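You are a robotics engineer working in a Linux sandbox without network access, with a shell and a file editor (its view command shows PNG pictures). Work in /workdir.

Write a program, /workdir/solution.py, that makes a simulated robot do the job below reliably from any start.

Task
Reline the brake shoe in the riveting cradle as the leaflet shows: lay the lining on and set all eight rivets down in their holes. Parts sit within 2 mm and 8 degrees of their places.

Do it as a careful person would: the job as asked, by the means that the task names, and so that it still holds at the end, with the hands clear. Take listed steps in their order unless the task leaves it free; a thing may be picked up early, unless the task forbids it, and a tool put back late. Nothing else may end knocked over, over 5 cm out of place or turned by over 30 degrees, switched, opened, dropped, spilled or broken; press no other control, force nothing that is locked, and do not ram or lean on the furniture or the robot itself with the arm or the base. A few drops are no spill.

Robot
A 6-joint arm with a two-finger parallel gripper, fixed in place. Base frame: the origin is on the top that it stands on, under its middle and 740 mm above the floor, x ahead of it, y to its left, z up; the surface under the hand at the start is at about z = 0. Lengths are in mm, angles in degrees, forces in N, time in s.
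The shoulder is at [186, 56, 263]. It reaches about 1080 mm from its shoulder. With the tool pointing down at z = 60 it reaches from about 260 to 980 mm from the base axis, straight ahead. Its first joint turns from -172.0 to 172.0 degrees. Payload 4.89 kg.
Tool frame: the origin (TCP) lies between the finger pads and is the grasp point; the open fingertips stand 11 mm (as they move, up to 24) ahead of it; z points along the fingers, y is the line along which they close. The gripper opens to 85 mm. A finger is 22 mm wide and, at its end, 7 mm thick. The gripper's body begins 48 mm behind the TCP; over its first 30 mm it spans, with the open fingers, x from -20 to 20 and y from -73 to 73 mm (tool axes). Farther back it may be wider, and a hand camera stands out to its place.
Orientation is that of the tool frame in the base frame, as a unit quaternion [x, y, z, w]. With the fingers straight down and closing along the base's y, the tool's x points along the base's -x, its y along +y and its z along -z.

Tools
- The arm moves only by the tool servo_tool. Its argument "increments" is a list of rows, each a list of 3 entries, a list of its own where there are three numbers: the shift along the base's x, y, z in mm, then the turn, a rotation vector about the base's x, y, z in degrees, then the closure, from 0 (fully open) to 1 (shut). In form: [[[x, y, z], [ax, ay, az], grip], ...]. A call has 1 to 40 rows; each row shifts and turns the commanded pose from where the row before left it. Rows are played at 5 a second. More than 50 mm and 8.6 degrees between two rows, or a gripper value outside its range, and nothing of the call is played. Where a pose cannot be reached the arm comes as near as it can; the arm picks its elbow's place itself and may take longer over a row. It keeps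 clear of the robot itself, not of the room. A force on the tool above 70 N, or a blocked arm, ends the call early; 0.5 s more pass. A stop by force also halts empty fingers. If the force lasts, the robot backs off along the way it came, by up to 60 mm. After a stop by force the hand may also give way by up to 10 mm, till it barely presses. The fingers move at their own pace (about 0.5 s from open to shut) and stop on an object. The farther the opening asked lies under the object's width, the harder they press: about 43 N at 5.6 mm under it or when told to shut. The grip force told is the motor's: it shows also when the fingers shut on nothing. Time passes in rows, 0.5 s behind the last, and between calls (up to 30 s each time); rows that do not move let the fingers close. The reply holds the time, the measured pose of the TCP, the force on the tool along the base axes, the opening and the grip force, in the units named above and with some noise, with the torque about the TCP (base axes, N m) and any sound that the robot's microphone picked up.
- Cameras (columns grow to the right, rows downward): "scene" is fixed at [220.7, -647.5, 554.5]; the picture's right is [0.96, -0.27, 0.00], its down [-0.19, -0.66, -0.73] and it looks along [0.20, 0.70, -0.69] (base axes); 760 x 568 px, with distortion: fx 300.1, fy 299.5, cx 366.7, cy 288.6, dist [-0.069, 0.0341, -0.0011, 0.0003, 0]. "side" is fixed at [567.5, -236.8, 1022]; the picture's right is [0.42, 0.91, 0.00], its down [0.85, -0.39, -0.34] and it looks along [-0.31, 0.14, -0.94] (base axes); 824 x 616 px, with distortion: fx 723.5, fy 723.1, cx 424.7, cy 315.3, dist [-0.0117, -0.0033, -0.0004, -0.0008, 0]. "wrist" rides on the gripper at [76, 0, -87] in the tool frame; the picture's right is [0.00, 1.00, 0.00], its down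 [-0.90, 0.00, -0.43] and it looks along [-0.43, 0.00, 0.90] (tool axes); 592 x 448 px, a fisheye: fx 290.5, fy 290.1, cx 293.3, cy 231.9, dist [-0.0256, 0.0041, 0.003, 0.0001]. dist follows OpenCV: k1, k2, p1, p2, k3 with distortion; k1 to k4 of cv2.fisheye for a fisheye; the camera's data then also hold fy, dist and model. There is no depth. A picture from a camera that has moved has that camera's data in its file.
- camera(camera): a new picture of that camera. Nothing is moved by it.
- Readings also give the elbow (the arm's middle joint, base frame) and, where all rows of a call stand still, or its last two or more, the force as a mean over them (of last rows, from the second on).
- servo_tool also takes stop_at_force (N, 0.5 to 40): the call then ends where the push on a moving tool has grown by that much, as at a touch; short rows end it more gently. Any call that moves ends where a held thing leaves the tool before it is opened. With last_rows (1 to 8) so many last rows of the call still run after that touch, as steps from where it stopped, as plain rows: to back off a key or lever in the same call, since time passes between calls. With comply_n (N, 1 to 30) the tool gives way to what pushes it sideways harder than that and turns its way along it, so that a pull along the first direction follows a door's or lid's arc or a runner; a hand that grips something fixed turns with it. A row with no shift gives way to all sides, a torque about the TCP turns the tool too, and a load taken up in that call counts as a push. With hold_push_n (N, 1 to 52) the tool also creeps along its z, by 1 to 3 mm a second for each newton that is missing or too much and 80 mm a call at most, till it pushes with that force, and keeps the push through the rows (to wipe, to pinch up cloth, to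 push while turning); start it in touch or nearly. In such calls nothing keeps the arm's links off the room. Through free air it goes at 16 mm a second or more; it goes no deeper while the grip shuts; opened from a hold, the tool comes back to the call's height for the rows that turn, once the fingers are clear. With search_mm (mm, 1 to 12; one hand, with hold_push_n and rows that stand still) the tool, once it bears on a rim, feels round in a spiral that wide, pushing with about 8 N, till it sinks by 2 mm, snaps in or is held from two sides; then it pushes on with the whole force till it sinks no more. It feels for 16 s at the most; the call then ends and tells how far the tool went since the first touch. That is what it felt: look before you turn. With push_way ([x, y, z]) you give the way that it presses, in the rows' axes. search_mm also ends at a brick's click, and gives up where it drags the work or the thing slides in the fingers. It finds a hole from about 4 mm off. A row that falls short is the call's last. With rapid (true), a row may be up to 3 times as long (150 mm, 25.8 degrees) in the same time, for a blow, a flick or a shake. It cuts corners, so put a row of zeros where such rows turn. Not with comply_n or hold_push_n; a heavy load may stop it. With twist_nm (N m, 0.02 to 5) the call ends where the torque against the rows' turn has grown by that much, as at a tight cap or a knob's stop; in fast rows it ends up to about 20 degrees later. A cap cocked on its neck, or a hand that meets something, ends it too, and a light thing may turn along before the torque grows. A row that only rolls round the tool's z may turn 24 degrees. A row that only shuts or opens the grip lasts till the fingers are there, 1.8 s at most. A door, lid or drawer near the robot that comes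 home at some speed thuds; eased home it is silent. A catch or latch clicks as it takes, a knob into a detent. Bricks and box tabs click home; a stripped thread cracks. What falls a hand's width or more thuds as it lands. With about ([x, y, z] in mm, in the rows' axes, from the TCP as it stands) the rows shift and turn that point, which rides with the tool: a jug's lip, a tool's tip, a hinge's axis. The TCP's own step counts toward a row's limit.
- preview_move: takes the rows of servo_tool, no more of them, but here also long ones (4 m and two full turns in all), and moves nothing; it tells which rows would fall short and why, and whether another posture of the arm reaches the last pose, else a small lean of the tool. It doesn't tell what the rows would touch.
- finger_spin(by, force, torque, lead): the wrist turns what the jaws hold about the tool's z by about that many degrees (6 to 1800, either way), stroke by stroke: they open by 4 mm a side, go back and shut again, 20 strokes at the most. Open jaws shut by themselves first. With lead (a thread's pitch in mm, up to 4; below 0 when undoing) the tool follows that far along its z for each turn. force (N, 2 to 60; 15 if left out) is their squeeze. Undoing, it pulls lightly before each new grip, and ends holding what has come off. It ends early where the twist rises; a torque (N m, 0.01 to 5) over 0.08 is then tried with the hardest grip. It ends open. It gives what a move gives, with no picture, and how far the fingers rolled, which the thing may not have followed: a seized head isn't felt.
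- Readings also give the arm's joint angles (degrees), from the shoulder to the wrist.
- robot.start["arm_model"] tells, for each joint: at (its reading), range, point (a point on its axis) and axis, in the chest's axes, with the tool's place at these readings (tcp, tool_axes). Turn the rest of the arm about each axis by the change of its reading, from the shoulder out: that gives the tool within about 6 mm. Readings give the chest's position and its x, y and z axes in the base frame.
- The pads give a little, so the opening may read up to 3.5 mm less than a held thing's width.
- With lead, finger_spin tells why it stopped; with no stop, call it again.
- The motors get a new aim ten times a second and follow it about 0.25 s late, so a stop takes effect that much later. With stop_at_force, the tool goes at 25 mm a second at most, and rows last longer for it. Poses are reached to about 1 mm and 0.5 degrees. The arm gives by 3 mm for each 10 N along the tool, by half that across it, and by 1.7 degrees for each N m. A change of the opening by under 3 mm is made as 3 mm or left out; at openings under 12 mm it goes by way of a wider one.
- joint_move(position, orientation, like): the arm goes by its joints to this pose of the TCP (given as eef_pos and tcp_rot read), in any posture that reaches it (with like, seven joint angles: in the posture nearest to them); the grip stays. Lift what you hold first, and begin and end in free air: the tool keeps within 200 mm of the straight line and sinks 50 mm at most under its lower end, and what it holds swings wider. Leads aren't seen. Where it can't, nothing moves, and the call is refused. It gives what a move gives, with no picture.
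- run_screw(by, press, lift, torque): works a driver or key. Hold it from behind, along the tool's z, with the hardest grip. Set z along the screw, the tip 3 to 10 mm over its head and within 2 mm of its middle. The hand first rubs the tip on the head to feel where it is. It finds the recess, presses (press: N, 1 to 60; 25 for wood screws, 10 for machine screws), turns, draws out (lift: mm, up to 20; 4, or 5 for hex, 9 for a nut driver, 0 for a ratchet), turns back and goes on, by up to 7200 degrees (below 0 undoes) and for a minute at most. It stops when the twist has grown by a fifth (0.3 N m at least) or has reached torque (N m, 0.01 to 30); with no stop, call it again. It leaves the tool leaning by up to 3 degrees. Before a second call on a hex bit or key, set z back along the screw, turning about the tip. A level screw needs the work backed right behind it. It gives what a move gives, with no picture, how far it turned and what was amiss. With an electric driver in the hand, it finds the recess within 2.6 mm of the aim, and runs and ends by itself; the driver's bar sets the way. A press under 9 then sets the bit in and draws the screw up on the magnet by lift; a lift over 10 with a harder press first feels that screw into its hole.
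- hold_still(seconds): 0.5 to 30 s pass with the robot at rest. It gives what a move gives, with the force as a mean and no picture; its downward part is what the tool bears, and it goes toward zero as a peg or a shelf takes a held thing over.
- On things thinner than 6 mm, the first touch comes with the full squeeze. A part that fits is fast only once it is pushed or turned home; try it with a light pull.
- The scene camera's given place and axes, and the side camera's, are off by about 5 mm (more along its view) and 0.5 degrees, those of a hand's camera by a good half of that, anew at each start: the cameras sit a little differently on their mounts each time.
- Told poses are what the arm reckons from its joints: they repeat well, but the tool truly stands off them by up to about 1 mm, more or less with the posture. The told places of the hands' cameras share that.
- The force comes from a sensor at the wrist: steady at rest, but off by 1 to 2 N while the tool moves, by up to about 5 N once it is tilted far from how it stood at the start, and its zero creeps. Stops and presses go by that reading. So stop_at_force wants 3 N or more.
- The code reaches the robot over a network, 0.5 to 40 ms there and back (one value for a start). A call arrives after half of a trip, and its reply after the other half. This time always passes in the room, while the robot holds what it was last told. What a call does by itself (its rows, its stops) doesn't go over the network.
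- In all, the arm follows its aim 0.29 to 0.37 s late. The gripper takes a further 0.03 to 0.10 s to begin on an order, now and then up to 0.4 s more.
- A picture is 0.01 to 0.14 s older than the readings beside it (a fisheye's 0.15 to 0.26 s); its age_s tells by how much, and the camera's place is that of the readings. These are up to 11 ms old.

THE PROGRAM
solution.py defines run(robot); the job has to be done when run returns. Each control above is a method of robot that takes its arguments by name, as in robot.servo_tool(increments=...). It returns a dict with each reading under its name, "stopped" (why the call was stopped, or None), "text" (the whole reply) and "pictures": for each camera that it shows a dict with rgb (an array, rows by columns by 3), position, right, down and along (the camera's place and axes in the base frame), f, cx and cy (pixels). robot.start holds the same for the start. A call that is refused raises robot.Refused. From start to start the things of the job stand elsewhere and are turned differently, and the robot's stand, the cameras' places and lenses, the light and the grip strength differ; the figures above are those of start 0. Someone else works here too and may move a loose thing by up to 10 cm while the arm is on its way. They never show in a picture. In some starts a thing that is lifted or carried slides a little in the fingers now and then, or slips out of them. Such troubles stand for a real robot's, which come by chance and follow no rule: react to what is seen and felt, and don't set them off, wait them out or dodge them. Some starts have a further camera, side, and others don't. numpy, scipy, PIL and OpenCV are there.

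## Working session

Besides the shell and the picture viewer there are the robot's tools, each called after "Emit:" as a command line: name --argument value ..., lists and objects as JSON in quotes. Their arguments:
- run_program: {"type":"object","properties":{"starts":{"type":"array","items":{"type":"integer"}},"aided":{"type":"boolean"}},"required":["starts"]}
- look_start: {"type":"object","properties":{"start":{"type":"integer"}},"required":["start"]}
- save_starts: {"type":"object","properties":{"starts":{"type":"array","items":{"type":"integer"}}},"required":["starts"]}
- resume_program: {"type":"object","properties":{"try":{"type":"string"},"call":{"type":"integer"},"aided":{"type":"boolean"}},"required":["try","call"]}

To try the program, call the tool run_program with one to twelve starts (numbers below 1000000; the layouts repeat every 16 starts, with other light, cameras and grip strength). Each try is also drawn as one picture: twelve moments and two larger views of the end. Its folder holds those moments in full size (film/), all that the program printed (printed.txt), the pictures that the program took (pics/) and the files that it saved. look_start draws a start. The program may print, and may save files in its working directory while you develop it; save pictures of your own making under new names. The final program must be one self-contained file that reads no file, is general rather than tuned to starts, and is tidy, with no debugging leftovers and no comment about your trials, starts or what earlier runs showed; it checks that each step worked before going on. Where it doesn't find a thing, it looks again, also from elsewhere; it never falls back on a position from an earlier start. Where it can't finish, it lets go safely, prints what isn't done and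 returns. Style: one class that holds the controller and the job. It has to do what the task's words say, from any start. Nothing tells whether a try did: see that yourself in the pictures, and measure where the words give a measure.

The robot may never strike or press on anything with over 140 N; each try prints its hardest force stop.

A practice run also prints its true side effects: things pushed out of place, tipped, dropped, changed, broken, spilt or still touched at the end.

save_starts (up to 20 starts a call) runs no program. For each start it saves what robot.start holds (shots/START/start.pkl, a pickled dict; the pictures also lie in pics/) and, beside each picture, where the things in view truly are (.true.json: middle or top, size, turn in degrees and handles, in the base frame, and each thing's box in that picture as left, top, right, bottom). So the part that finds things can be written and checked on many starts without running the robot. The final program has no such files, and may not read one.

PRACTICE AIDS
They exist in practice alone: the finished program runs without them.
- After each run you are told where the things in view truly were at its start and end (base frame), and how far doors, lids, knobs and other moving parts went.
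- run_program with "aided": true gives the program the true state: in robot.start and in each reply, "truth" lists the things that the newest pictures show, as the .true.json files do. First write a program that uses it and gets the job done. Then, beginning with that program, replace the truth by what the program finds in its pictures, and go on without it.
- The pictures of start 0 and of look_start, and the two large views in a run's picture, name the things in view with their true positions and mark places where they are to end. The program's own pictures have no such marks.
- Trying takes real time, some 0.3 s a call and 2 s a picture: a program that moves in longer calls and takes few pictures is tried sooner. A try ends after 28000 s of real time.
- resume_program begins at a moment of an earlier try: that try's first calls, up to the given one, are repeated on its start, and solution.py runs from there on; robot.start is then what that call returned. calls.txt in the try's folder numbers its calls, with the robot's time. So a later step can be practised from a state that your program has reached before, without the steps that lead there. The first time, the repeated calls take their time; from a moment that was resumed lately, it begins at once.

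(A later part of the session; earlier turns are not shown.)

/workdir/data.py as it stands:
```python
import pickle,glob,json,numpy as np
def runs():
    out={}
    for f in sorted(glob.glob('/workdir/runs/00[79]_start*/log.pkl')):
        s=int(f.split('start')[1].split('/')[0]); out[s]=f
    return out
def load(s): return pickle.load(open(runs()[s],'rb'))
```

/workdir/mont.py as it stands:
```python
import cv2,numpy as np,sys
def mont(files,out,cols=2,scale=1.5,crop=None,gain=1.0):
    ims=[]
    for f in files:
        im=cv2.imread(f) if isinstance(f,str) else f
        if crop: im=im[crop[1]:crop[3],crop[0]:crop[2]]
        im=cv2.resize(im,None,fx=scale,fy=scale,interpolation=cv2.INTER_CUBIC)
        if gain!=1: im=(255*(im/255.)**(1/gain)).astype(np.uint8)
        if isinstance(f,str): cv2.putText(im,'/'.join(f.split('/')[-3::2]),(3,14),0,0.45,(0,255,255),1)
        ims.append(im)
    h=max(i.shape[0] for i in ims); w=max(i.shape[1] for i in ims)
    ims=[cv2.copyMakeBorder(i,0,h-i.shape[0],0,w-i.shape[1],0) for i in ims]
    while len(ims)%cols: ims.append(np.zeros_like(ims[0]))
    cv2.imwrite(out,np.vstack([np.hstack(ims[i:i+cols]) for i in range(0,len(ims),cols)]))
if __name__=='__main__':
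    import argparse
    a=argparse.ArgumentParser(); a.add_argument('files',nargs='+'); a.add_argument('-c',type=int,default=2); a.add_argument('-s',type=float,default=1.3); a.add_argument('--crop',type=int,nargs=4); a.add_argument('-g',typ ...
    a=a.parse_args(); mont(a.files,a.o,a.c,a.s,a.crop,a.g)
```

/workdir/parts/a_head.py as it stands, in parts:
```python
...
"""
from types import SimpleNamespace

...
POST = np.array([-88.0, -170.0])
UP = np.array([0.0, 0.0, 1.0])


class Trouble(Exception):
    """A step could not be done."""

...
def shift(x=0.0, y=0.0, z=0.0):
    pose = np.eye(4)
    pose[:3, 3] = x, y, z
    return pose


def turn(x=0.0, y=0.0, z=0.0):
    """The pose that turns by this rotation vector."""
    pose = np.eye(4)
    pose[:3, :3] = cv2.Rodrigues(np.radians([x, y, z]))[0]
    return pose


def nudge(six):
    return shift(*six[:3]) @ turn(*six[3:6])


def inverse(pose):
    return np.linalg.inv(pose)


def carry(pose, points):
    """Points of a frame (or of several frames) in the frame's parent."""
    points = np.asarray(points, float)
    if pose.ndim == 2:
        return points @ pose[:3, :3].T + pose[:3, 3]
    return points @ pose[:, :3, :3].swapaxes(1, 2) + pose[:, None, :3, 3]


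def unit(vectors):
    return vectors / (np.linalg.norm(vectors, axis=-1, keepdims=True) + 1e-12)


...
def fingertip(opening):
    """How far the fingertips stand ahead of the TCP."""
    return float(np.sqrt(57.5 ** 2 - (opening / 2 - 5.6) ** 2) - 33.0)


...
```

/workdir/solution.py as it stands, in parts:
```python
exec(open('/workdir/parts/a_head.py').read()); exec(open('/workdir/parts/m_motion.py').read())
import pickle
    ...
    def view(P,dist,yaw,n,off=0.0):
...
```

View /workdir/v/a.png

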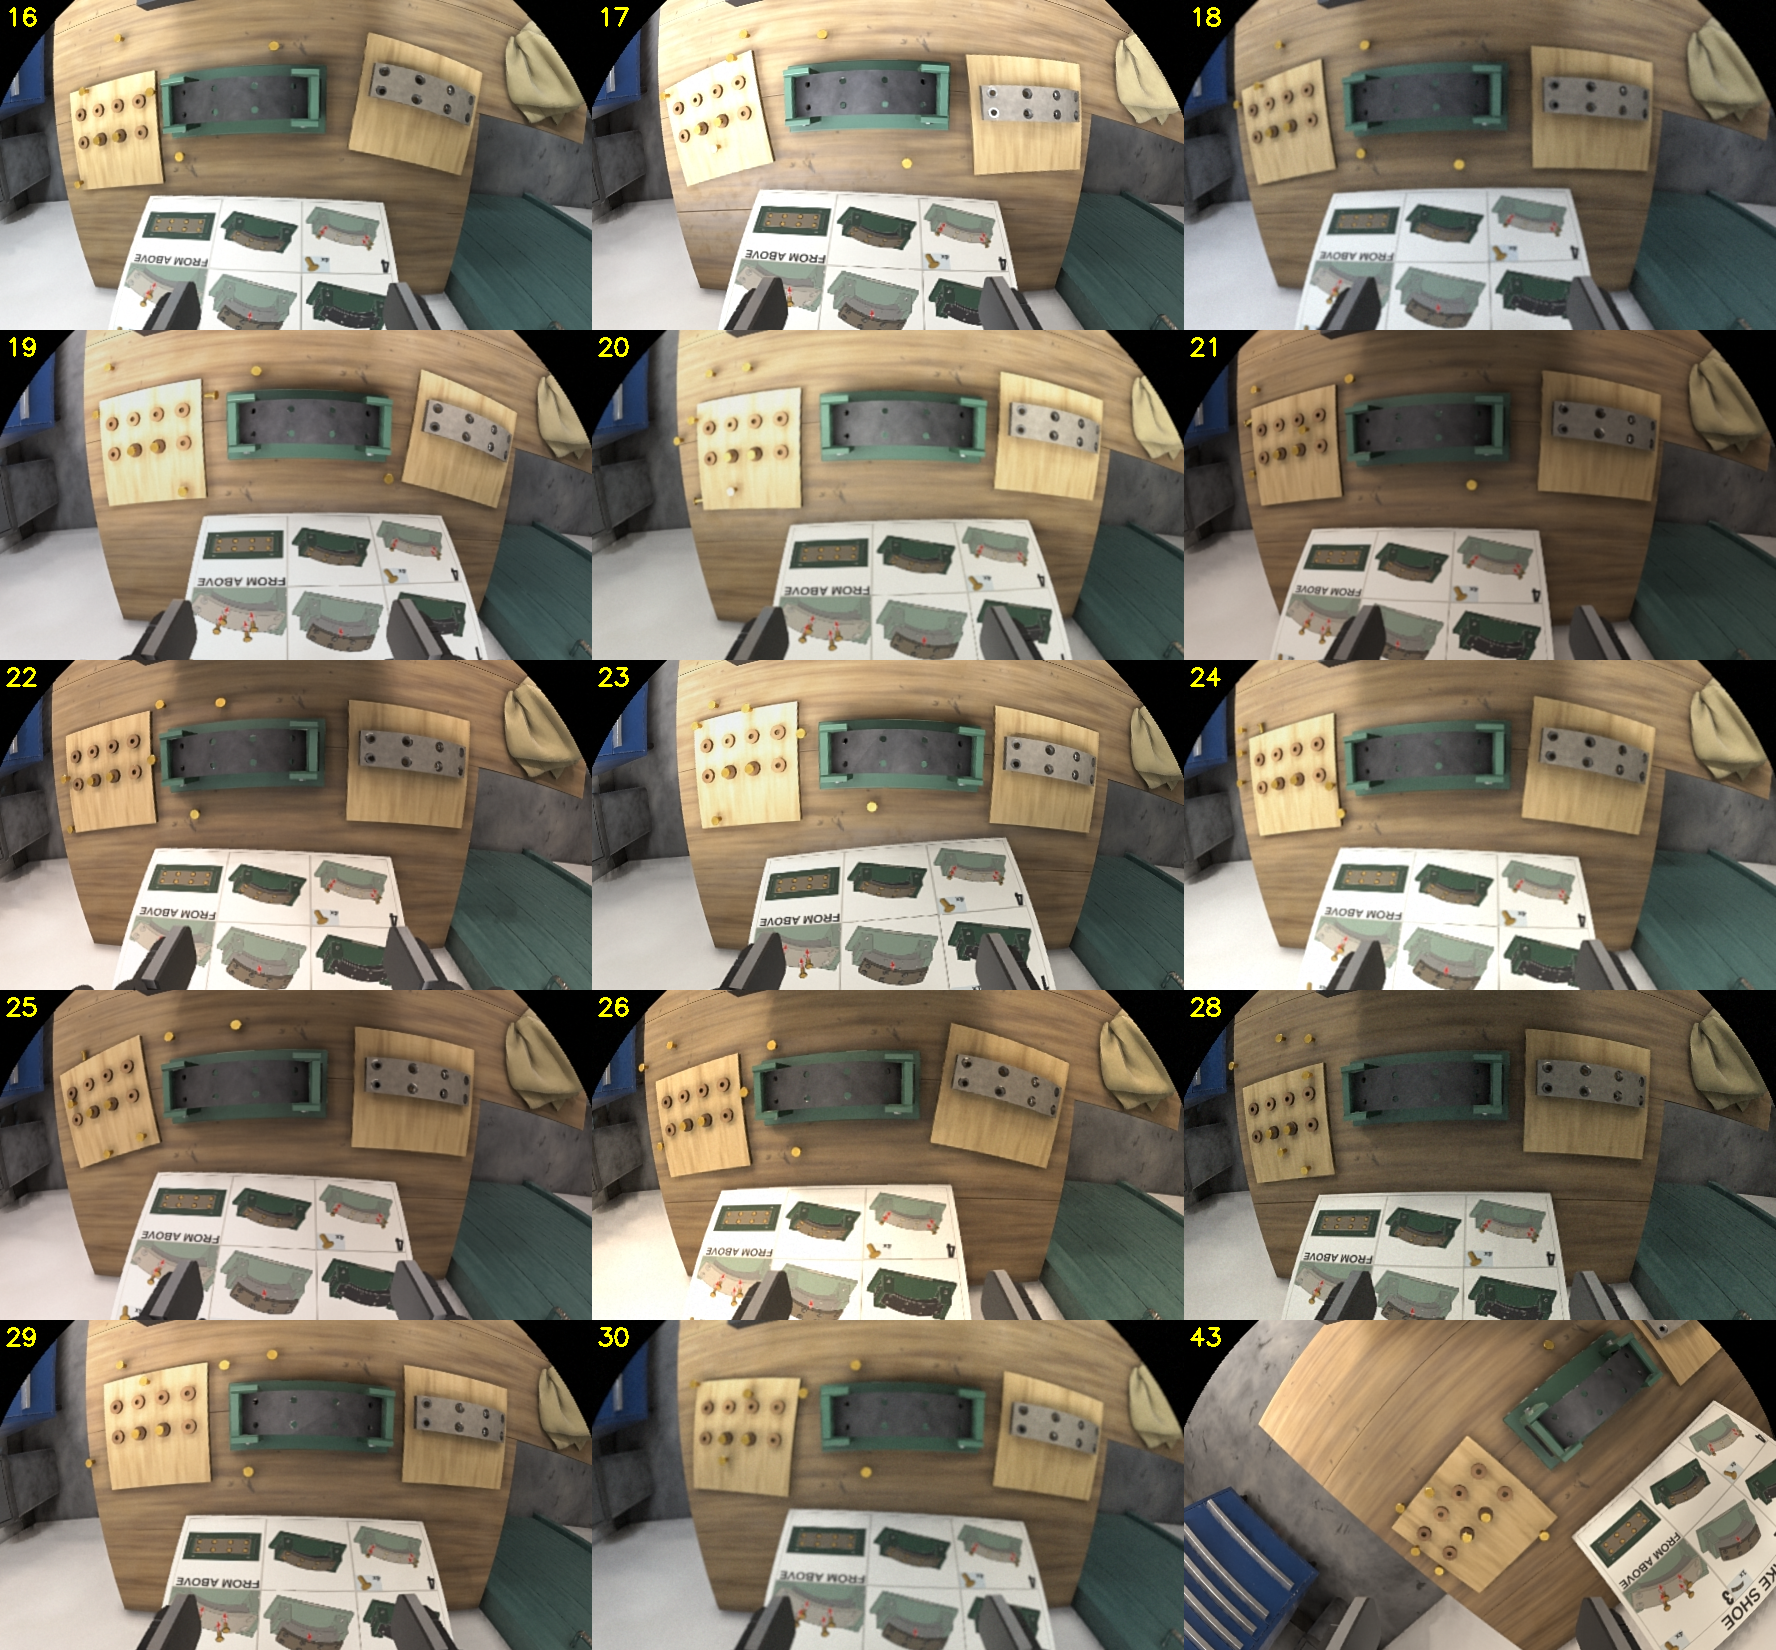

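```bash
cd /workdir && cat > parts/b_view.py <<'EOF'


# ---------------------------------------------------------------- pictures

def camera_pose(picture):
    """Where the camera is said to be: x to the right, y down and z along its view."""
    pose = shift(*picture["position"])
    axes = np.array([picture["right"], picture["down"], picture["along"]], float).T
    pose[:3, :3] = Rotation.from_matrix(axes).as_matrix()
    return pose


class View:
    """A picture of the hand's fisheye camera, with the hand's pose and the camera's mount."""

    def __init__(self, picture, hand, mount, opening):
        self.hand, self.mount, self.opening = hand, mount, opening
        self.focal = np.array([picture["f"], picture["fy"]])
        self.centre = np.array([picture["cx"], picture["cy"]])
        self.bend = np.r_[picture["dist"][3::-1], 1.0]
        rgb = picture["rgb"].astype(np.float32)
        self.colour = cv2.GaussianBlur(np.sqrt(255 * rgb), (0, 0), 0.7)
        red, green, blue = np.log(cv2.GaussianBlur(rgb, (0, 0), 0.9) + 6).transpose(2, 0, 1)
        self.layers = {"light": green, "red": red - green, "yellow": green - blue}
        self.lens = self.lens_mask(rgb.shape[:2])
        self.free = self.lens * (1 - self.hand_mask(rgb.shape[:2]))

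    @property
    def camera(self):
        return self.hand @ self.mount

    def project(self, points):
        local = carry(inverse(self.camera), points)
        radius = np.hypot(local[..., 0], local[..., 1]) + 1e-9
        angle = np.minimum(np.arctan2(radius, local[..., 2]), 1.5)
        bent = angle * np.polyval(self.bend, angle ** 2)
        return local[..., :2] * (bent / radius)[..., None] * self.focal + self.centre

    def lens_mask(self, shape):
        rows, columns = np.indices(shape)
        mask = np.hypot(columns - self.centre[0], rows - self.centre[1]) < LENS_RADIUS
        mask[:3], mask[-3:], mask[:, :3], mask[:, -3:] = False, False, False, False
        return mask.astype(np.float32)

    def hand_mask(self, shape):
        mask = np.zeros(shape, np.float32)
        gap, tip = self.opening / 2, fingertip(self.opening)
        for side in (-1, 1):
            pad = [(x, gap + y, tip - z) for x in (-11, 11) for y in (-0.5, 8) for z in (0, 39)]
            back = [(x, gap + y, tip - z) for x in (-9, 9) for y in (0, 14) for z in (12, 39)]
            links = [(x, y, z) for x in (-20, 20) for y, z in (
                (gap, tip - 39), (gap + 30, tip - 42), (gap / 2 + 54, tip / 2 - 58), (8, -55))]
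            body = [(x, y, z) for x in (-20, 24) for y in (0, 70) for z in (-48, -75)]
            for part in (pad, back, links, body):
                pixels = self.project(carry(self.hand, np.array(part) * (1, side, 1)))
                cv2.fillConvexPoly(mask, cv2.convexHull(pixels.round().astype(np.int32)), 1)
        return cv2.dilate(mask, np.ones((5, 5)))

    @staticmethod
    def sample(image, pixels):
        """The image's values at pixels given in any shape; zero outside it."""
        flat = pixels.reshape(-1, 2)
        padded = np.resize(flat, (len(flat) // 1024 + 1, 1024, 2)).astype(np.float32)
        values = cv2.remap(image, padded, None, cv2.INTER_LINEAR)
        return values.reshape(-1, *image.shape[2:])[:len(flat)].reshape(
            pixels.shape[:-1] + image.shape[2:])

    def sees(self, points):
        return self.sample(self.free, self.project(points)) > 0.5
EOF
cat > dev.py <<'EOF'
import glob,pickle,sys
LENS_RADIUS=305
for f in sorted(glob.glob('/workdir/parts/[a-l]_*.py')): exec(compile(open(f).read(),f,'exec'))
from data import runs,load
from mont import mont
np.set_printoptions(precision=2,suppress=True,linewidth=170)
def rpose(r):
    P=shift(*r['eef_pos']); P[:3,:3]=Rotation.from_quat(r['tcp_rot']).as_matrix(); return P
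_c={}
def views(s,mount=None):
    log,T=load(s)
    st=pickle.load(open('/workdir/shots/0/start.pkl','rb'))
    nom=inverse(rpose(st))@camera_pose(st['pictures']['wrist'])
    out=[]
    for n,r,p,t in log:
        v=View(p,camera_pose(p)@inverse(nom),nom if mount is None else mount,r['opening']); v.tag=n; v.rgb=p['rgb']; v.reading=r; out.append(v)
    return out,T
def get(T,n): return [t for t in T if n in t['name']]
def tpose(t,z=0): return shift(*t['centre'][:2],z)@turn(z=t['yaw'])
def draw(im,px,col=(0,0,255),k=1):
    for u in np.reshape(px,(-1,2)):
        if np.isfinite(u).all() and abs(u).max()<2000: cv2.circle(im,tuple(((u+.5)*k*8-4).round().astype(int)),6,col,-1,cv2.LINE_AA,3)
def big(v,k=1): return cv2.resize(v.rgb[...,::-1],None,fx=k,fy=k,interpolation=cv2.INTER_CUBIC)
EOF
python3 - <<'EOF'
from dev import *
st=pickle.load(open('/workdir/shots/0/start.pkl','rb'))
print(inverse(rpose(st))@camera_pose(st['pictures']['wrist']))
for s in (1,2,3,4):
    st=pickle.load(open(f'/workdir/shots/{s}/start.pkl','rb')); M=inverse(rpose(st))@camera_pose(st['pictures']['wrist']); p=st['pictures']['wrist']; print(M[:3,3],M[:3,2]*100,p['f'],p['cx'],p['cy'],p['rgb'].shape,p['dist'])
for s in sorted(runs()):
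    V,T=views(s); C=tpose(get(T,'cradle')[0]); L=tpose(get(T,'new brake')[0]); B=tpose(get(T,'rivet board')[0])
    v=[v for v in V if v.tag=='over'][0]
    out=f'{s} '
    for n,P in (('table',carry(C,[(u,w,0) for u in range(-120,120,10) for w in (-80,90,110)])),('board',carry(B,[(u,w,12) for u in range(-60,60,10) for w in (-80,60)])),('green',carry(C,[(u,w,81) for u in (-102,102) for w in range(-20,20,4)])),('shoe',carry(C,[(u,0,95) for u in range(-50,50,4)])),('lining',carry(L,[(u,0,50) for u in range(-50,50,4)])),('white',carry(tpose(get(T,'leaflet')[0]),[(u,-80,25) for u in range(-150,150,10)]))):
        px=v.project(P); out+=n+' %.1f %5.2f %5.2f | '%tuple(np.median(v.sample(v.layers[k],px)) for k in ('light','red','yellow'))
    print(out)
V,T=views(25); ims=[]
for v in V[2:10]:
    im=big(v); im[v.free<.5]=im[v.free<.5]//2+np.array([0,0,90],np.uint8); ims.append(im)
mont(ims,'v/a.png',4,.75)
EOF
```

```text
[[  0.    -0.9   -0.43  77.2 ]
 [  1.     0.    -0.     0.  ]
 [  0.    -0.43   0.9  -86.6 ]
 [  0.     0.     0.     1.  ]]
[ 76.2  -0.4 -86.6] [-42.98   0.11  90.29] 290.5 293.3 231.9 (448, 592, 3) [-0.03  0.    0.    0.  ]
[ 76.6   0.  -86.8] [-42.96  -0.14  90.3 ] 290.5 293.3 231.9 (448, 592, 3) [-0.03  0.    0.    0.  ]
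[ 76.4    0.28 -86.9 ] [-42.86  -0.04  90.35] 290.5 293.3 231.9 (448, 592, 3) [-0.03  0.    0.    0.  ]
[ 76.3  -0.4 -86.6] [-43.12   0.06  90.22] 290.5 293.3 231.9 (448, 592, 3) [-0.03  0.    0.    0.  ]
16 table 4.8  0.15  0.26 | board 5.4  0.11  0.29 | green 5.1 -0.31  0.14 | shoe 4.6 -0.01 -0.02 | lining 4.9  0.05  0.10 | white 5.5 -0.00  0.02 | 
17 table 5.2  0.13  0.19 | board 5.6  0.00  0.05 | green 5.2 -0.28  0.11 | shoe 4.9 -0.01 -0.04 | lining 5.3  0.04  0.06 | white 5.5  0.00  0.03 | 
18 table 4.6  0.13  0.19 | board 5.2  0.11  0.26 | green 4.7 -0.32  0.10 | shoe 4.4 -0.03 -0.06 | lining 4.7  0.04  0.06 | white 5.4 -0.03 -0.01 | 
19 table 4.8  0.19  0.25 | board 5.5  0.01  0.17 | green 5.0 -0.26  0.14 | shoe 4.6  0.03 -0.03 | lining 5.1  0.07  0.07 | white 5.3 -0.01  0.03 | 
20 table 5.0  0.15  0.25 | board 5.5  0.02  0.18 | green 5.2 -0.26  0.15 | shoe 4.8 -0.00  0.01 | lining 5.3  0.05  0.11 | white 5.4  0.00  0.06 | 
21 table 4.4  0.20  0.25 | board 5.0  0.19  0.32 | green 4.5 -0.23  0.15 | shoe 4.2  0.04 -0.00 | lining 4.4  0.09  0.11 | white 5.3  0.05  0.07 | 
22 table 4.6  0.21  0.24 | board 5.3  0.19  0.31 | green 4.8 -0.22  0.14 | shoe 4.4  0.05 -0.00 | lining 4.7  0.10  0.10 | white 5.0  0.00  0.09 | 
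23 table 4.8  0.17  0.25 | board 5.5  0.02  0.21 | green 5.1 -0.27  0.16 | shoe 4.6  0.01 -0.00 | lining 5.0  0.06  0.11 | white 5.3 -0.01  0.06 | 
24 table 4.9  0.17  0.25 | board 5.5  0.09  0.28 | green 5.0 -0.27  0.16 | shoe 4.5  0.01  0.00 | lining 4.8  0.06  0.11 | white 5.5 -0.00  0.04 | 
25 table 4.6  0.22  0.25 | board 5.2  0.20  0.32 | green 4.7 -0.19  0.15 | shoe 4.3  0.05  0.00 | lining 4.7  0.12  0.12 | white 5.3  0.04  0.05 | 
26 table 4.7  0.20  0.28 | board 5.3  0.19  0.36 | green 4.8 -0.22  0.19 | shoe 4.5  0.05  0.05 | lining 4.8  0.11  0.17 | white 5.5  0.01  0.11 | 
28 table 4.4  0.13  0.24 | board 5.0  0.14  0.34 | green 4.3 -0.28  0.14 | shoe 4.2 -0.02  0.00 | lining 4.6  0.04  0.13 | white 5.3  0.01  0.06 | 
29 table 4.6  0.20  0.26 | board 5.3  0.16  0.31 | green 4.9 -0.22  0.15 | shoe 4.5  0.04  0.01 | lining 4.9  0.09  0.11 | white 5.3  0.04  0.07 | 
30 table 4.6  0.17  0.27 | board 5.2  0.13  0.31 | green 4.9 -0.32  0.18 | shoe 4.4 -0.01  0.00 | lining 5.0  0.05  0.12 | white 5.2 -0.00  0.04 | 
43 table 4.5  0.21  0.29 | board 5.1  0.19  0.36 | green 4.6 -0.22  0.16 | shoe 4.3  0.04  0.03 | lining 0.0  0.00  0.00 | white 5.3  0.06  0.10 | 
```

View /workdir/v/a.png

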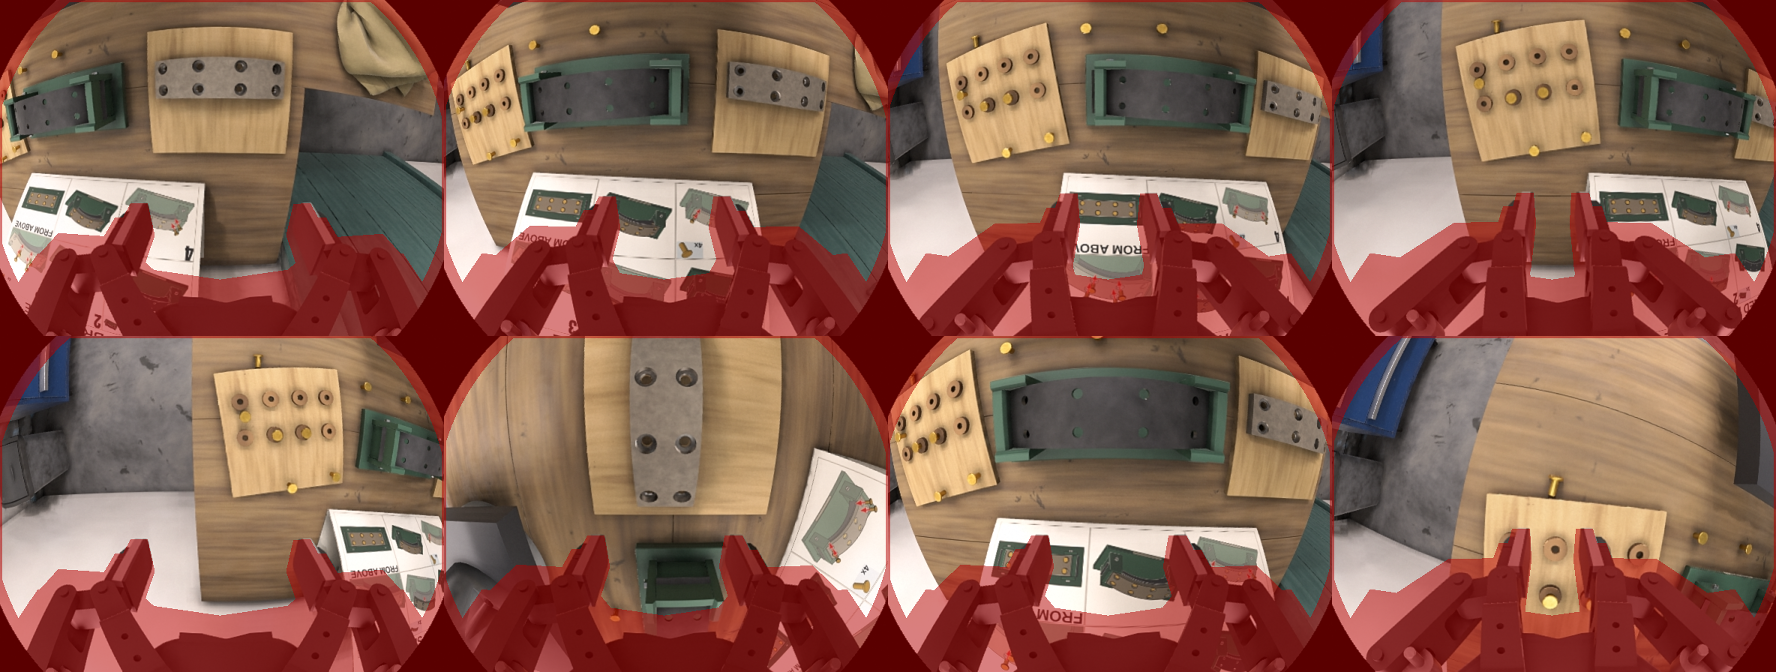

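```bash
cd /workdir && python3 - <<'EOF'
from dev import *
for s in (16,17,25):
    log,T=load(s)
    for n,r,p,t in log:
        M=inverse(rpose(r))@camera_pose(p)
        print(s,n,M[:3,3],Rotation.from_matrix(M[:3,:3]).as_euler('zxz',degrees=True),r['tcp_rot'],p.get('age_s'))
    print(p['f'],p['fy'],p['cx'],p['cy'],p['dist'],p['right'],p['position'])
EOF
```

```text
16 start [ 76.6    0.45 -86.7 ] [179.83  25.42 -89.8 ] [-0.001, 1.0, 0.0, 0.0] 0.185
16 over [ 76.1    0.35 -86.4 ] [179.89  25.43 -89.85] [-0.001, 1.0, 0.0, 0.0] 0.178
16 survey [ 76.6    0.35 -86.6 ] [179.93  25.41 -89.89] [-0.001, 1.0, 0.0, 0.0] 0.192
16 survey [ 76.7    0.05 -86.6 ] [179.93  25.42 -89.89] [-0.001, 1.0, 0.0, 0.0] 0.174
16 survey [ 76.2    0.35 -86.6 ] [179.89  25.41 -89.85] [-0.001, 1.0, 0.0, 0.0] 0.19
16 survey [ 76.5    0.25 -86.6 ] [179.87  25.42 -89.83] [-0.001, 1.0, 0.0, 0.0] 0.173
16 survey [ 76.5    0.23 -86.7 ] [-180.     25.39  -90.07] [0.0, 1.0, -0.001, 0.0] 0.19
16 lining [ 76.22   0.03 -86.92] [179.73  25.44 -89.82] [0.755, 0.655, -0.001, 0.001] 0.203
16 cradle [ 76.05   0.17 -87.01] [-179.96   25.31  -90.07] [0.001, 1.0, -0.001, 0.002] 0.186
16 rivet [ 76.67   0.2  -86.86] [179.77  25.54 -89.75] [0.42, 0.907, 0.001, -0.002] 0.178
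16 rivet [ 76.7    0.49 -86.66] [179.77  25.55 -89.75] [0.42, 0.907, 0.001, -0.002] 0.177
16 rivet [ 75.87  -0.63 -86.51] [-179.76   25.58  -90.24] [0.881, -0.474, -0.001, -0.001] 0.187
16 rivet [ 76.06  -0.25 -86.51] [-179.75   25.59  -90.16] [0.881, -0.473, -0.001, -0.001] 0.176
290.5 290.1 293.3 231.9 [-0.03  0.    0.    0.  ] [-0.83 -0.55  0.  ] [ 390.3 -414.4  178.6]
17 start [ 76.1    0.18 -87.1 ] [-179.82   25.59  -90.13] [-0.001, 1.0, -0.001, 0.0] 0.207
17 over [ 76.1    0.28 -86.6 ] [-179.79   25.58  -90.15] [-0.001, 1.0, -0.001, 0.0] 0.226
17 survey [ 76.3    0.28 -86.6 ] [-179.78   25.58  -90.15] [-0.001, 1.0, -0.001, 0.0] 0.213
17 survey [ 76.3    0.28 -86.9 ] [-179.77   25.61  -90.19] [-0.001, 1.0, -0.001, 0.0] 0.223
17 survey [ 76.2    0.28 -86.5 ] [-179.81   25.58  -90.12] [-0.001, 1.0, -0.001, 0.0] 0.208
17 survey [ 76.2   -0.02 -86.8 ] [-179.77   25.57  -90.13] [-0.001, 1.0, -0.001, 0.0] 0.216
17 survey [ 75.8    0.38 -86.8 ] [-179.9    25.55  -90.04] [-0.001, 1.0, -0.001, 0.0] 0.201
17 lining [ 76.35   0.42 -86.57] [-179.71   25.47  -90.19] [0.661, 0.75, -0.001, -0.002] 0.224
17 cradle [ 76.23   0.07 -86.45] [-179.8    25.61  -90.12] [0.001, 1.0, -0.001, 0.001] 0.203
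17 rivet [ 76.06  -0.01 -86.67] [-179.86   25.57  -90.04] [0.126, 0.992, -0.001, 0.001] 0.2
17 rivet [ 76.19   0.47 -86.47] [-179.88   25.57  -90.04] [0.126, 0.992, -0.001, 0.001] 0.211
17 rivet [ 76.41   0.53 -86.62] [-179.99   25.57  -90.1 ] [0.365, 0.927, 0.035, -0.081] 0.214
17 rivet [ 76.52   0.42 -86.44] [-179.73   25.53  -90.23] [0.364, 0.927, 0.034, -0.081] 0.225
17 rivet [ 76.38  -0.29 -86.88] [179.8   25.67 -89.74] [-0.642, 0.761, -0.058, -0.067] 0.209
17 rivet [ 76.18  -0.2  -86.4 ] [179.93  25.58 -89.9 ] [-0.642, 0.762, -0.058, -0.066] 0.197
290.5 290.1 293.3 231.9 [-0.03  0.    0.    0.  ] [-0.99  0.17 -0.  ] [ 366.8 -334.9  189.4]
25 start [ 76.3    0.17 -86.8 ] [179.96  25.5  -89.97] [0.0, 1.0, 0.001, 0.0] 0.172
25 over [ 76.5   0.1 -86.9] [-179.83   25.47  -90.16] [0.0, 1.0, 0.0, 0.0] 0.181
25 survey [ 76.7  -0.1 -86.8] [-179.91   25.46  -90.09] [0.0, 1.0, 0.0, 0.0] 0.184
25 survey [ 76.8    0.17 -87.  ] [179.94  25.48 -89.96] [0.0, 1.0, 0.001, 0.0] 0.177
25 survey [ 76.7   -0.23 -86.7 ] [179.97  25.5  -89.97] [0.0, 1.0, 0.001, 0.0] 0.166
25 survey [ 76.8    0.27 -86.9 ] [179.95  25.52 -89.97] [0.0, 1.0, 0.001, 0.0] 0.169
25 survey [ 76.6   0.  -86.6] [-179.85   25.52  -90.18] [0.0, 1.0, 0.0, 0.0] 0.182
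25 lining [ 76.15  -0.22 -86.92] [179.98  25.38 -89.92] [0.708, 0.706, -0.001, 0.001] 0.172
25 cradle [ 76.65  -0.18 -86.59] [180.    25.53 -90.06] [0.001, 1.0, 0.001, -0.002] 0.184
25 rivet [ 76.24   0.21 -86.65] [-179.92   25.48  -90.14] [-0.124, 0.977, -0.022, -0.171] 0.157
25 rivet [ 76.67   0.09 -86.82] [-179.91   25.47  -90.11] [-0.124, 0.977, -0.022, -0.171] 0.163
25 rivet [ 76.    -0.52 -86.48] [-179.91   25.47  -90.08] [0.784, 0.607, 0.104, -0.082] 0.166
25 rivet [ 76.36  -0.49 -86.59] [-179.92   25.46  -90.11] [0.784, 0.607, 0.104, -0.082] 0.162
25 rivet [ 76.37   0.3  -86.76] [-179.93   25.45  -90.15] [0.797, -0.598, -0.069, -0.054] 0.188
25 rivet [ 75.89   0.3  -86.78] [179.92  25.52 -89.89] [0.797, -0.597, -0.069, -0.053] 0.184
290.5 290.1 293.3 231.9 [-0.03  0.    0.    0.  ] [-0.96 -0.28 -0.  ] [ 408.2 -353.8  163.6]
```

```bash
cd /workdir && cat > parts/c_fit.py <<'EOF'


# ---------------------------------------------------------------- outlines and their fitting
# An outline is a function of the eye's place that gives the visible edges' points and directions.

def curve(points, facing):
    """Edge elements (point, direction, normal of the face that they bound) along a polyline."""
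    points = np.asarray(points, float)
    middles, ways = (points[1:] + points[:-1]) / 2, unit(points[1:] - points[:-1])
    return np.stack([middles, ways, np.broadcast_to(facing, middles.shape)], 1)


def segment(start, end, facing=UP, step=4.0):
    count = int(max(2, np.linalg.norm(np.subtract(end, start)) / step))
    return curve(np.linspace(start, end, count + 1), facing)


def ring(radius, height=0.0, count=24):
    angles = np.linspace(0, 2 * np.pi, count + 1)
    return np.stack([radius * np.cos(angles), radius * np.sin(angles), 0 * angles + height], 1)


def mirrored(curves):
    """The curves and their mirror images in x and in y."""
    elements = np.concatenate(curves)
    return [elements * (x, y, 1) for x in (-1, 1) for y in (-1, 1)]


def rigid_outline(curves, slant=0.3):
    points, ways, facing = np.concatenate(curves).swapaxes(0, 1)

    def outline(eye):
        shown = (unit(eye - points) * facing).sum(1) > slant
        return points[shown], ways[shown]
    return outline


def edge_pixels(view, outline, poses):
    """For poses that lie close together: the edges' points, pixels, normals and visibility."""
    points, ways = outline(carry(inverse(poses[0]), view.camera[:3, 3]))
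    pixels = view.project(carry(poses, points))
    along = unit(view.project(carry(poses, points + 0.2 * ways)) - pixels)
    return points, pixels, along[..., ::-1] * (1, -1)


def edge_strength(view, pixels, normals):
    """How clearly the picture has an edge of this direction there, from 0 to 1."""
    xx, xy, yy = np.moveaxis(view.sample(view.tensor, pixels), -1, 0)
    across = xx * normals[..., 0] ** 2 + yy * normals[..., 1] ** 2 + 2 * xy * normals.prod(-1)
    excess = np.sqrt(np.abs(across)) - np.sqrt(np.abs(xx + yy - across))
    return np.tanh(np.maximum(excess, 0) / EDGE_SLOPE)


def nearest_edges(view, pixels, normals, reach):
    """The way to the best edge along each normal, and that edge's slope."""
    steps = np.arange(-reach - 1, reach + 1.1, 0.5)
    profile = view.sample(view.colour, pixels[:, None] + normals[:, None] * steps[:, None])
    slope = np.linalg.norm(profile[:, 2:] - profile[:, :-2], axis=2)
    before, here, after, steps = slope[:, :-2], slope[:, 1:-1], slope[:, 2:], steps[2:-2]
    peaks = here * ((here >= before) & (here > after))
    best = np.arange(len(pixels)), (np.sqrt(peaks) * np.exp(-(steps / reach) ** 2)).argmax(1)
    fine = (before - after)[best] / np.minimum((before - 2 * here + after)[best], -1e-6)
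    return steps[best[1]] + 0.25 * np.clip(fine, -1, 1), peaks[best]


def best_shift(sights, pose, spans, step):
    """The pose, among those shifted on a grid along its axes, whose outlines match best."""
    axes = [step * np.array(sorted(range(-int(span / step), int(span / step) + 1), key=abs))
            for span in spans]
    poses = np.array([pose @ shift(*move) for move in product(*axes)])
    scores = np.zeros(len(poses))
    for view, outline in sights:
        _, pixels, normals = edge_pixels(view, outline, poses)
        scores += (edge_strength(view, pixels, normals) * view.sample(view.free, pixels)).sum(1)
    return poses[scores.argmax()]


def fit(sights, pose, spread, reaches=(4, 3, 2, 1.5, 1.5)):
    """Move a model till its outlines lie on the edges of the views; sights pairs the two.

    spread tells how far the pose may be off along and about its own axes. Gives the pose and
    the share of the visible outline that lies on an edge.
    """
    spread = np.array(spread, float)
    change, support = np.zeros(6), 0.0
    for reach in reaches:
        poses = np.array([pose @ nudge(spread * change + 0.01 * step)
                          for step in np.vstack([np.zeros(6), np.eye(6)])])
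        slopes, offsets, strengths = [], [], []
        for view, outline in sights:
            _, pixels, normals = edge_pixels(view, outline, poses)
            shown = view.sample(view.free, pixels[0]) > 0.5
            pixels, normals = pixels[:, shown], normals[0, shown]
            slopes.append(((pixels[1:] - pixels[0]) * normals).sum(2).T * spread / 0.01)
            offset, strength = nearest_edges(view, pixels[0], normals, reach)
            offsets.append(offset)
            strengths.append(np.tanh(strength / EDGE_SLOPE))
        slopes, offsets, strengths = map(np.concatenate, (slopes, offsets, strengths))
        if len(offsets) < 8:
            return pose, 0.0
        step = np.zeros(6)
        for _ in range(6):
            weights = strengths / (1 + ((slopes @ step - offsets) / (reach / 3)) ** 2)
            weighted = slopes.T * weights
            step = np.linalg.solve(weighted @ slopes + np.eye(6), weighted @ offsets - change)
        change += step
        support = float(np.mean(strengths * (np.abs(slopes @ step - offsets) < 0.8)))
    return pose @ nudge(spread * change), support
EOF
python3 - <<'EOF'
import re
s=open('/workdir/parts/b_view.py').read()
s=s.replace("""        red, green, blue =""","""        dx, dy = np.gradient(self.colour, axis=(1, 0))
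        self.tensor = np.stack([(a * b).sum(2) for a, b in ((dx, dx), (dx, dy), (dy, dy))], 2)
        red, green, blue =""")
s=s.replace("""        flat = pixels.reshape(-1, 2)
        padded = np.resize(flat, (len(flat) // 1024 + 1, 1024, 2)).astype(np.float32)
        values = cv2.remap(image, padded, None, cv2.INTER_LINEAR)
        return values.reshape(-1, *image.shape[2:])[:len(flat)].reshape(
            pixels.shape[:-1] + image.shape[2:])
""","""        count, depth = pixels.size // 2, image.shape[2:]
        table = np.zeros((count // 256 + 1, 256, 2), np.float32)
        table.reshape(-1)[:pixels.size] = pixels.ravel()
        values = cv2.remap(image, table, None, cv2.INTER_LINEAR)
        return values.reshape(-1, *depth)[:count].reshape(pixels.shape[:-1] + depth)
""")
open('/workdir/parts/b_view.py','w').write(s)
s=open('/workdir/parts/a_head.py').read()
s=s.replace("from types import SimpleNamespace","from itertools import product\nfrom types import SimpleNamespace")
s=s.replace("UP = np.array([0.0, 0.0, 1.0])\n","UP = np.array([0.0, 0.0, 1.0])\n\n# The pictures.\nLENS_RADIUS, EDGE_SLOPE = 305.0, 6.0\n")
open('/workdir/parts/a_head.py','w').write(s)
EOF
python3 - <<'EOF'
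from dev import *
ims=[]
for s,i in ((17,2),(17,3),(17,4),(17,5),(25,9),(25,7)):
    V,T=views(s); v=V[i]; print(v.opening)
    im=big(v,5); gap,tip=v.opening/2,fingertip(v.opening)
    for side in (-1,1):
        P=[segment((11,gap+y,tip),(11,gap+y,tip-37.5),step=2) for y in (0,7.5)]+[segment((11,gap,tip),(11,gap+7.5,tip),step=1),segment((11,gap,tip),(-11,gap,tip),step=2),segment((-11,gap,tip),(-11,gap,tip-37.5),step=2)]
        draw(im,v.project(carry(v.hand,np.concatenate(P)[:,0]*(1,side,1))),k=5)
    c=(v.project(carry(v.hand,(11,gap,tip-15)))*5).astype(int)
    ims.append((255*(im[c[1]-260:c[1]+400,c[0]-260:c[0]+260]/255)**.7).astype(np.uint8))
mont(ims,'v/a.png',3,1)
EOF
```

```text
85.2
60.0
39.9
25.2
30.4
72.4
```

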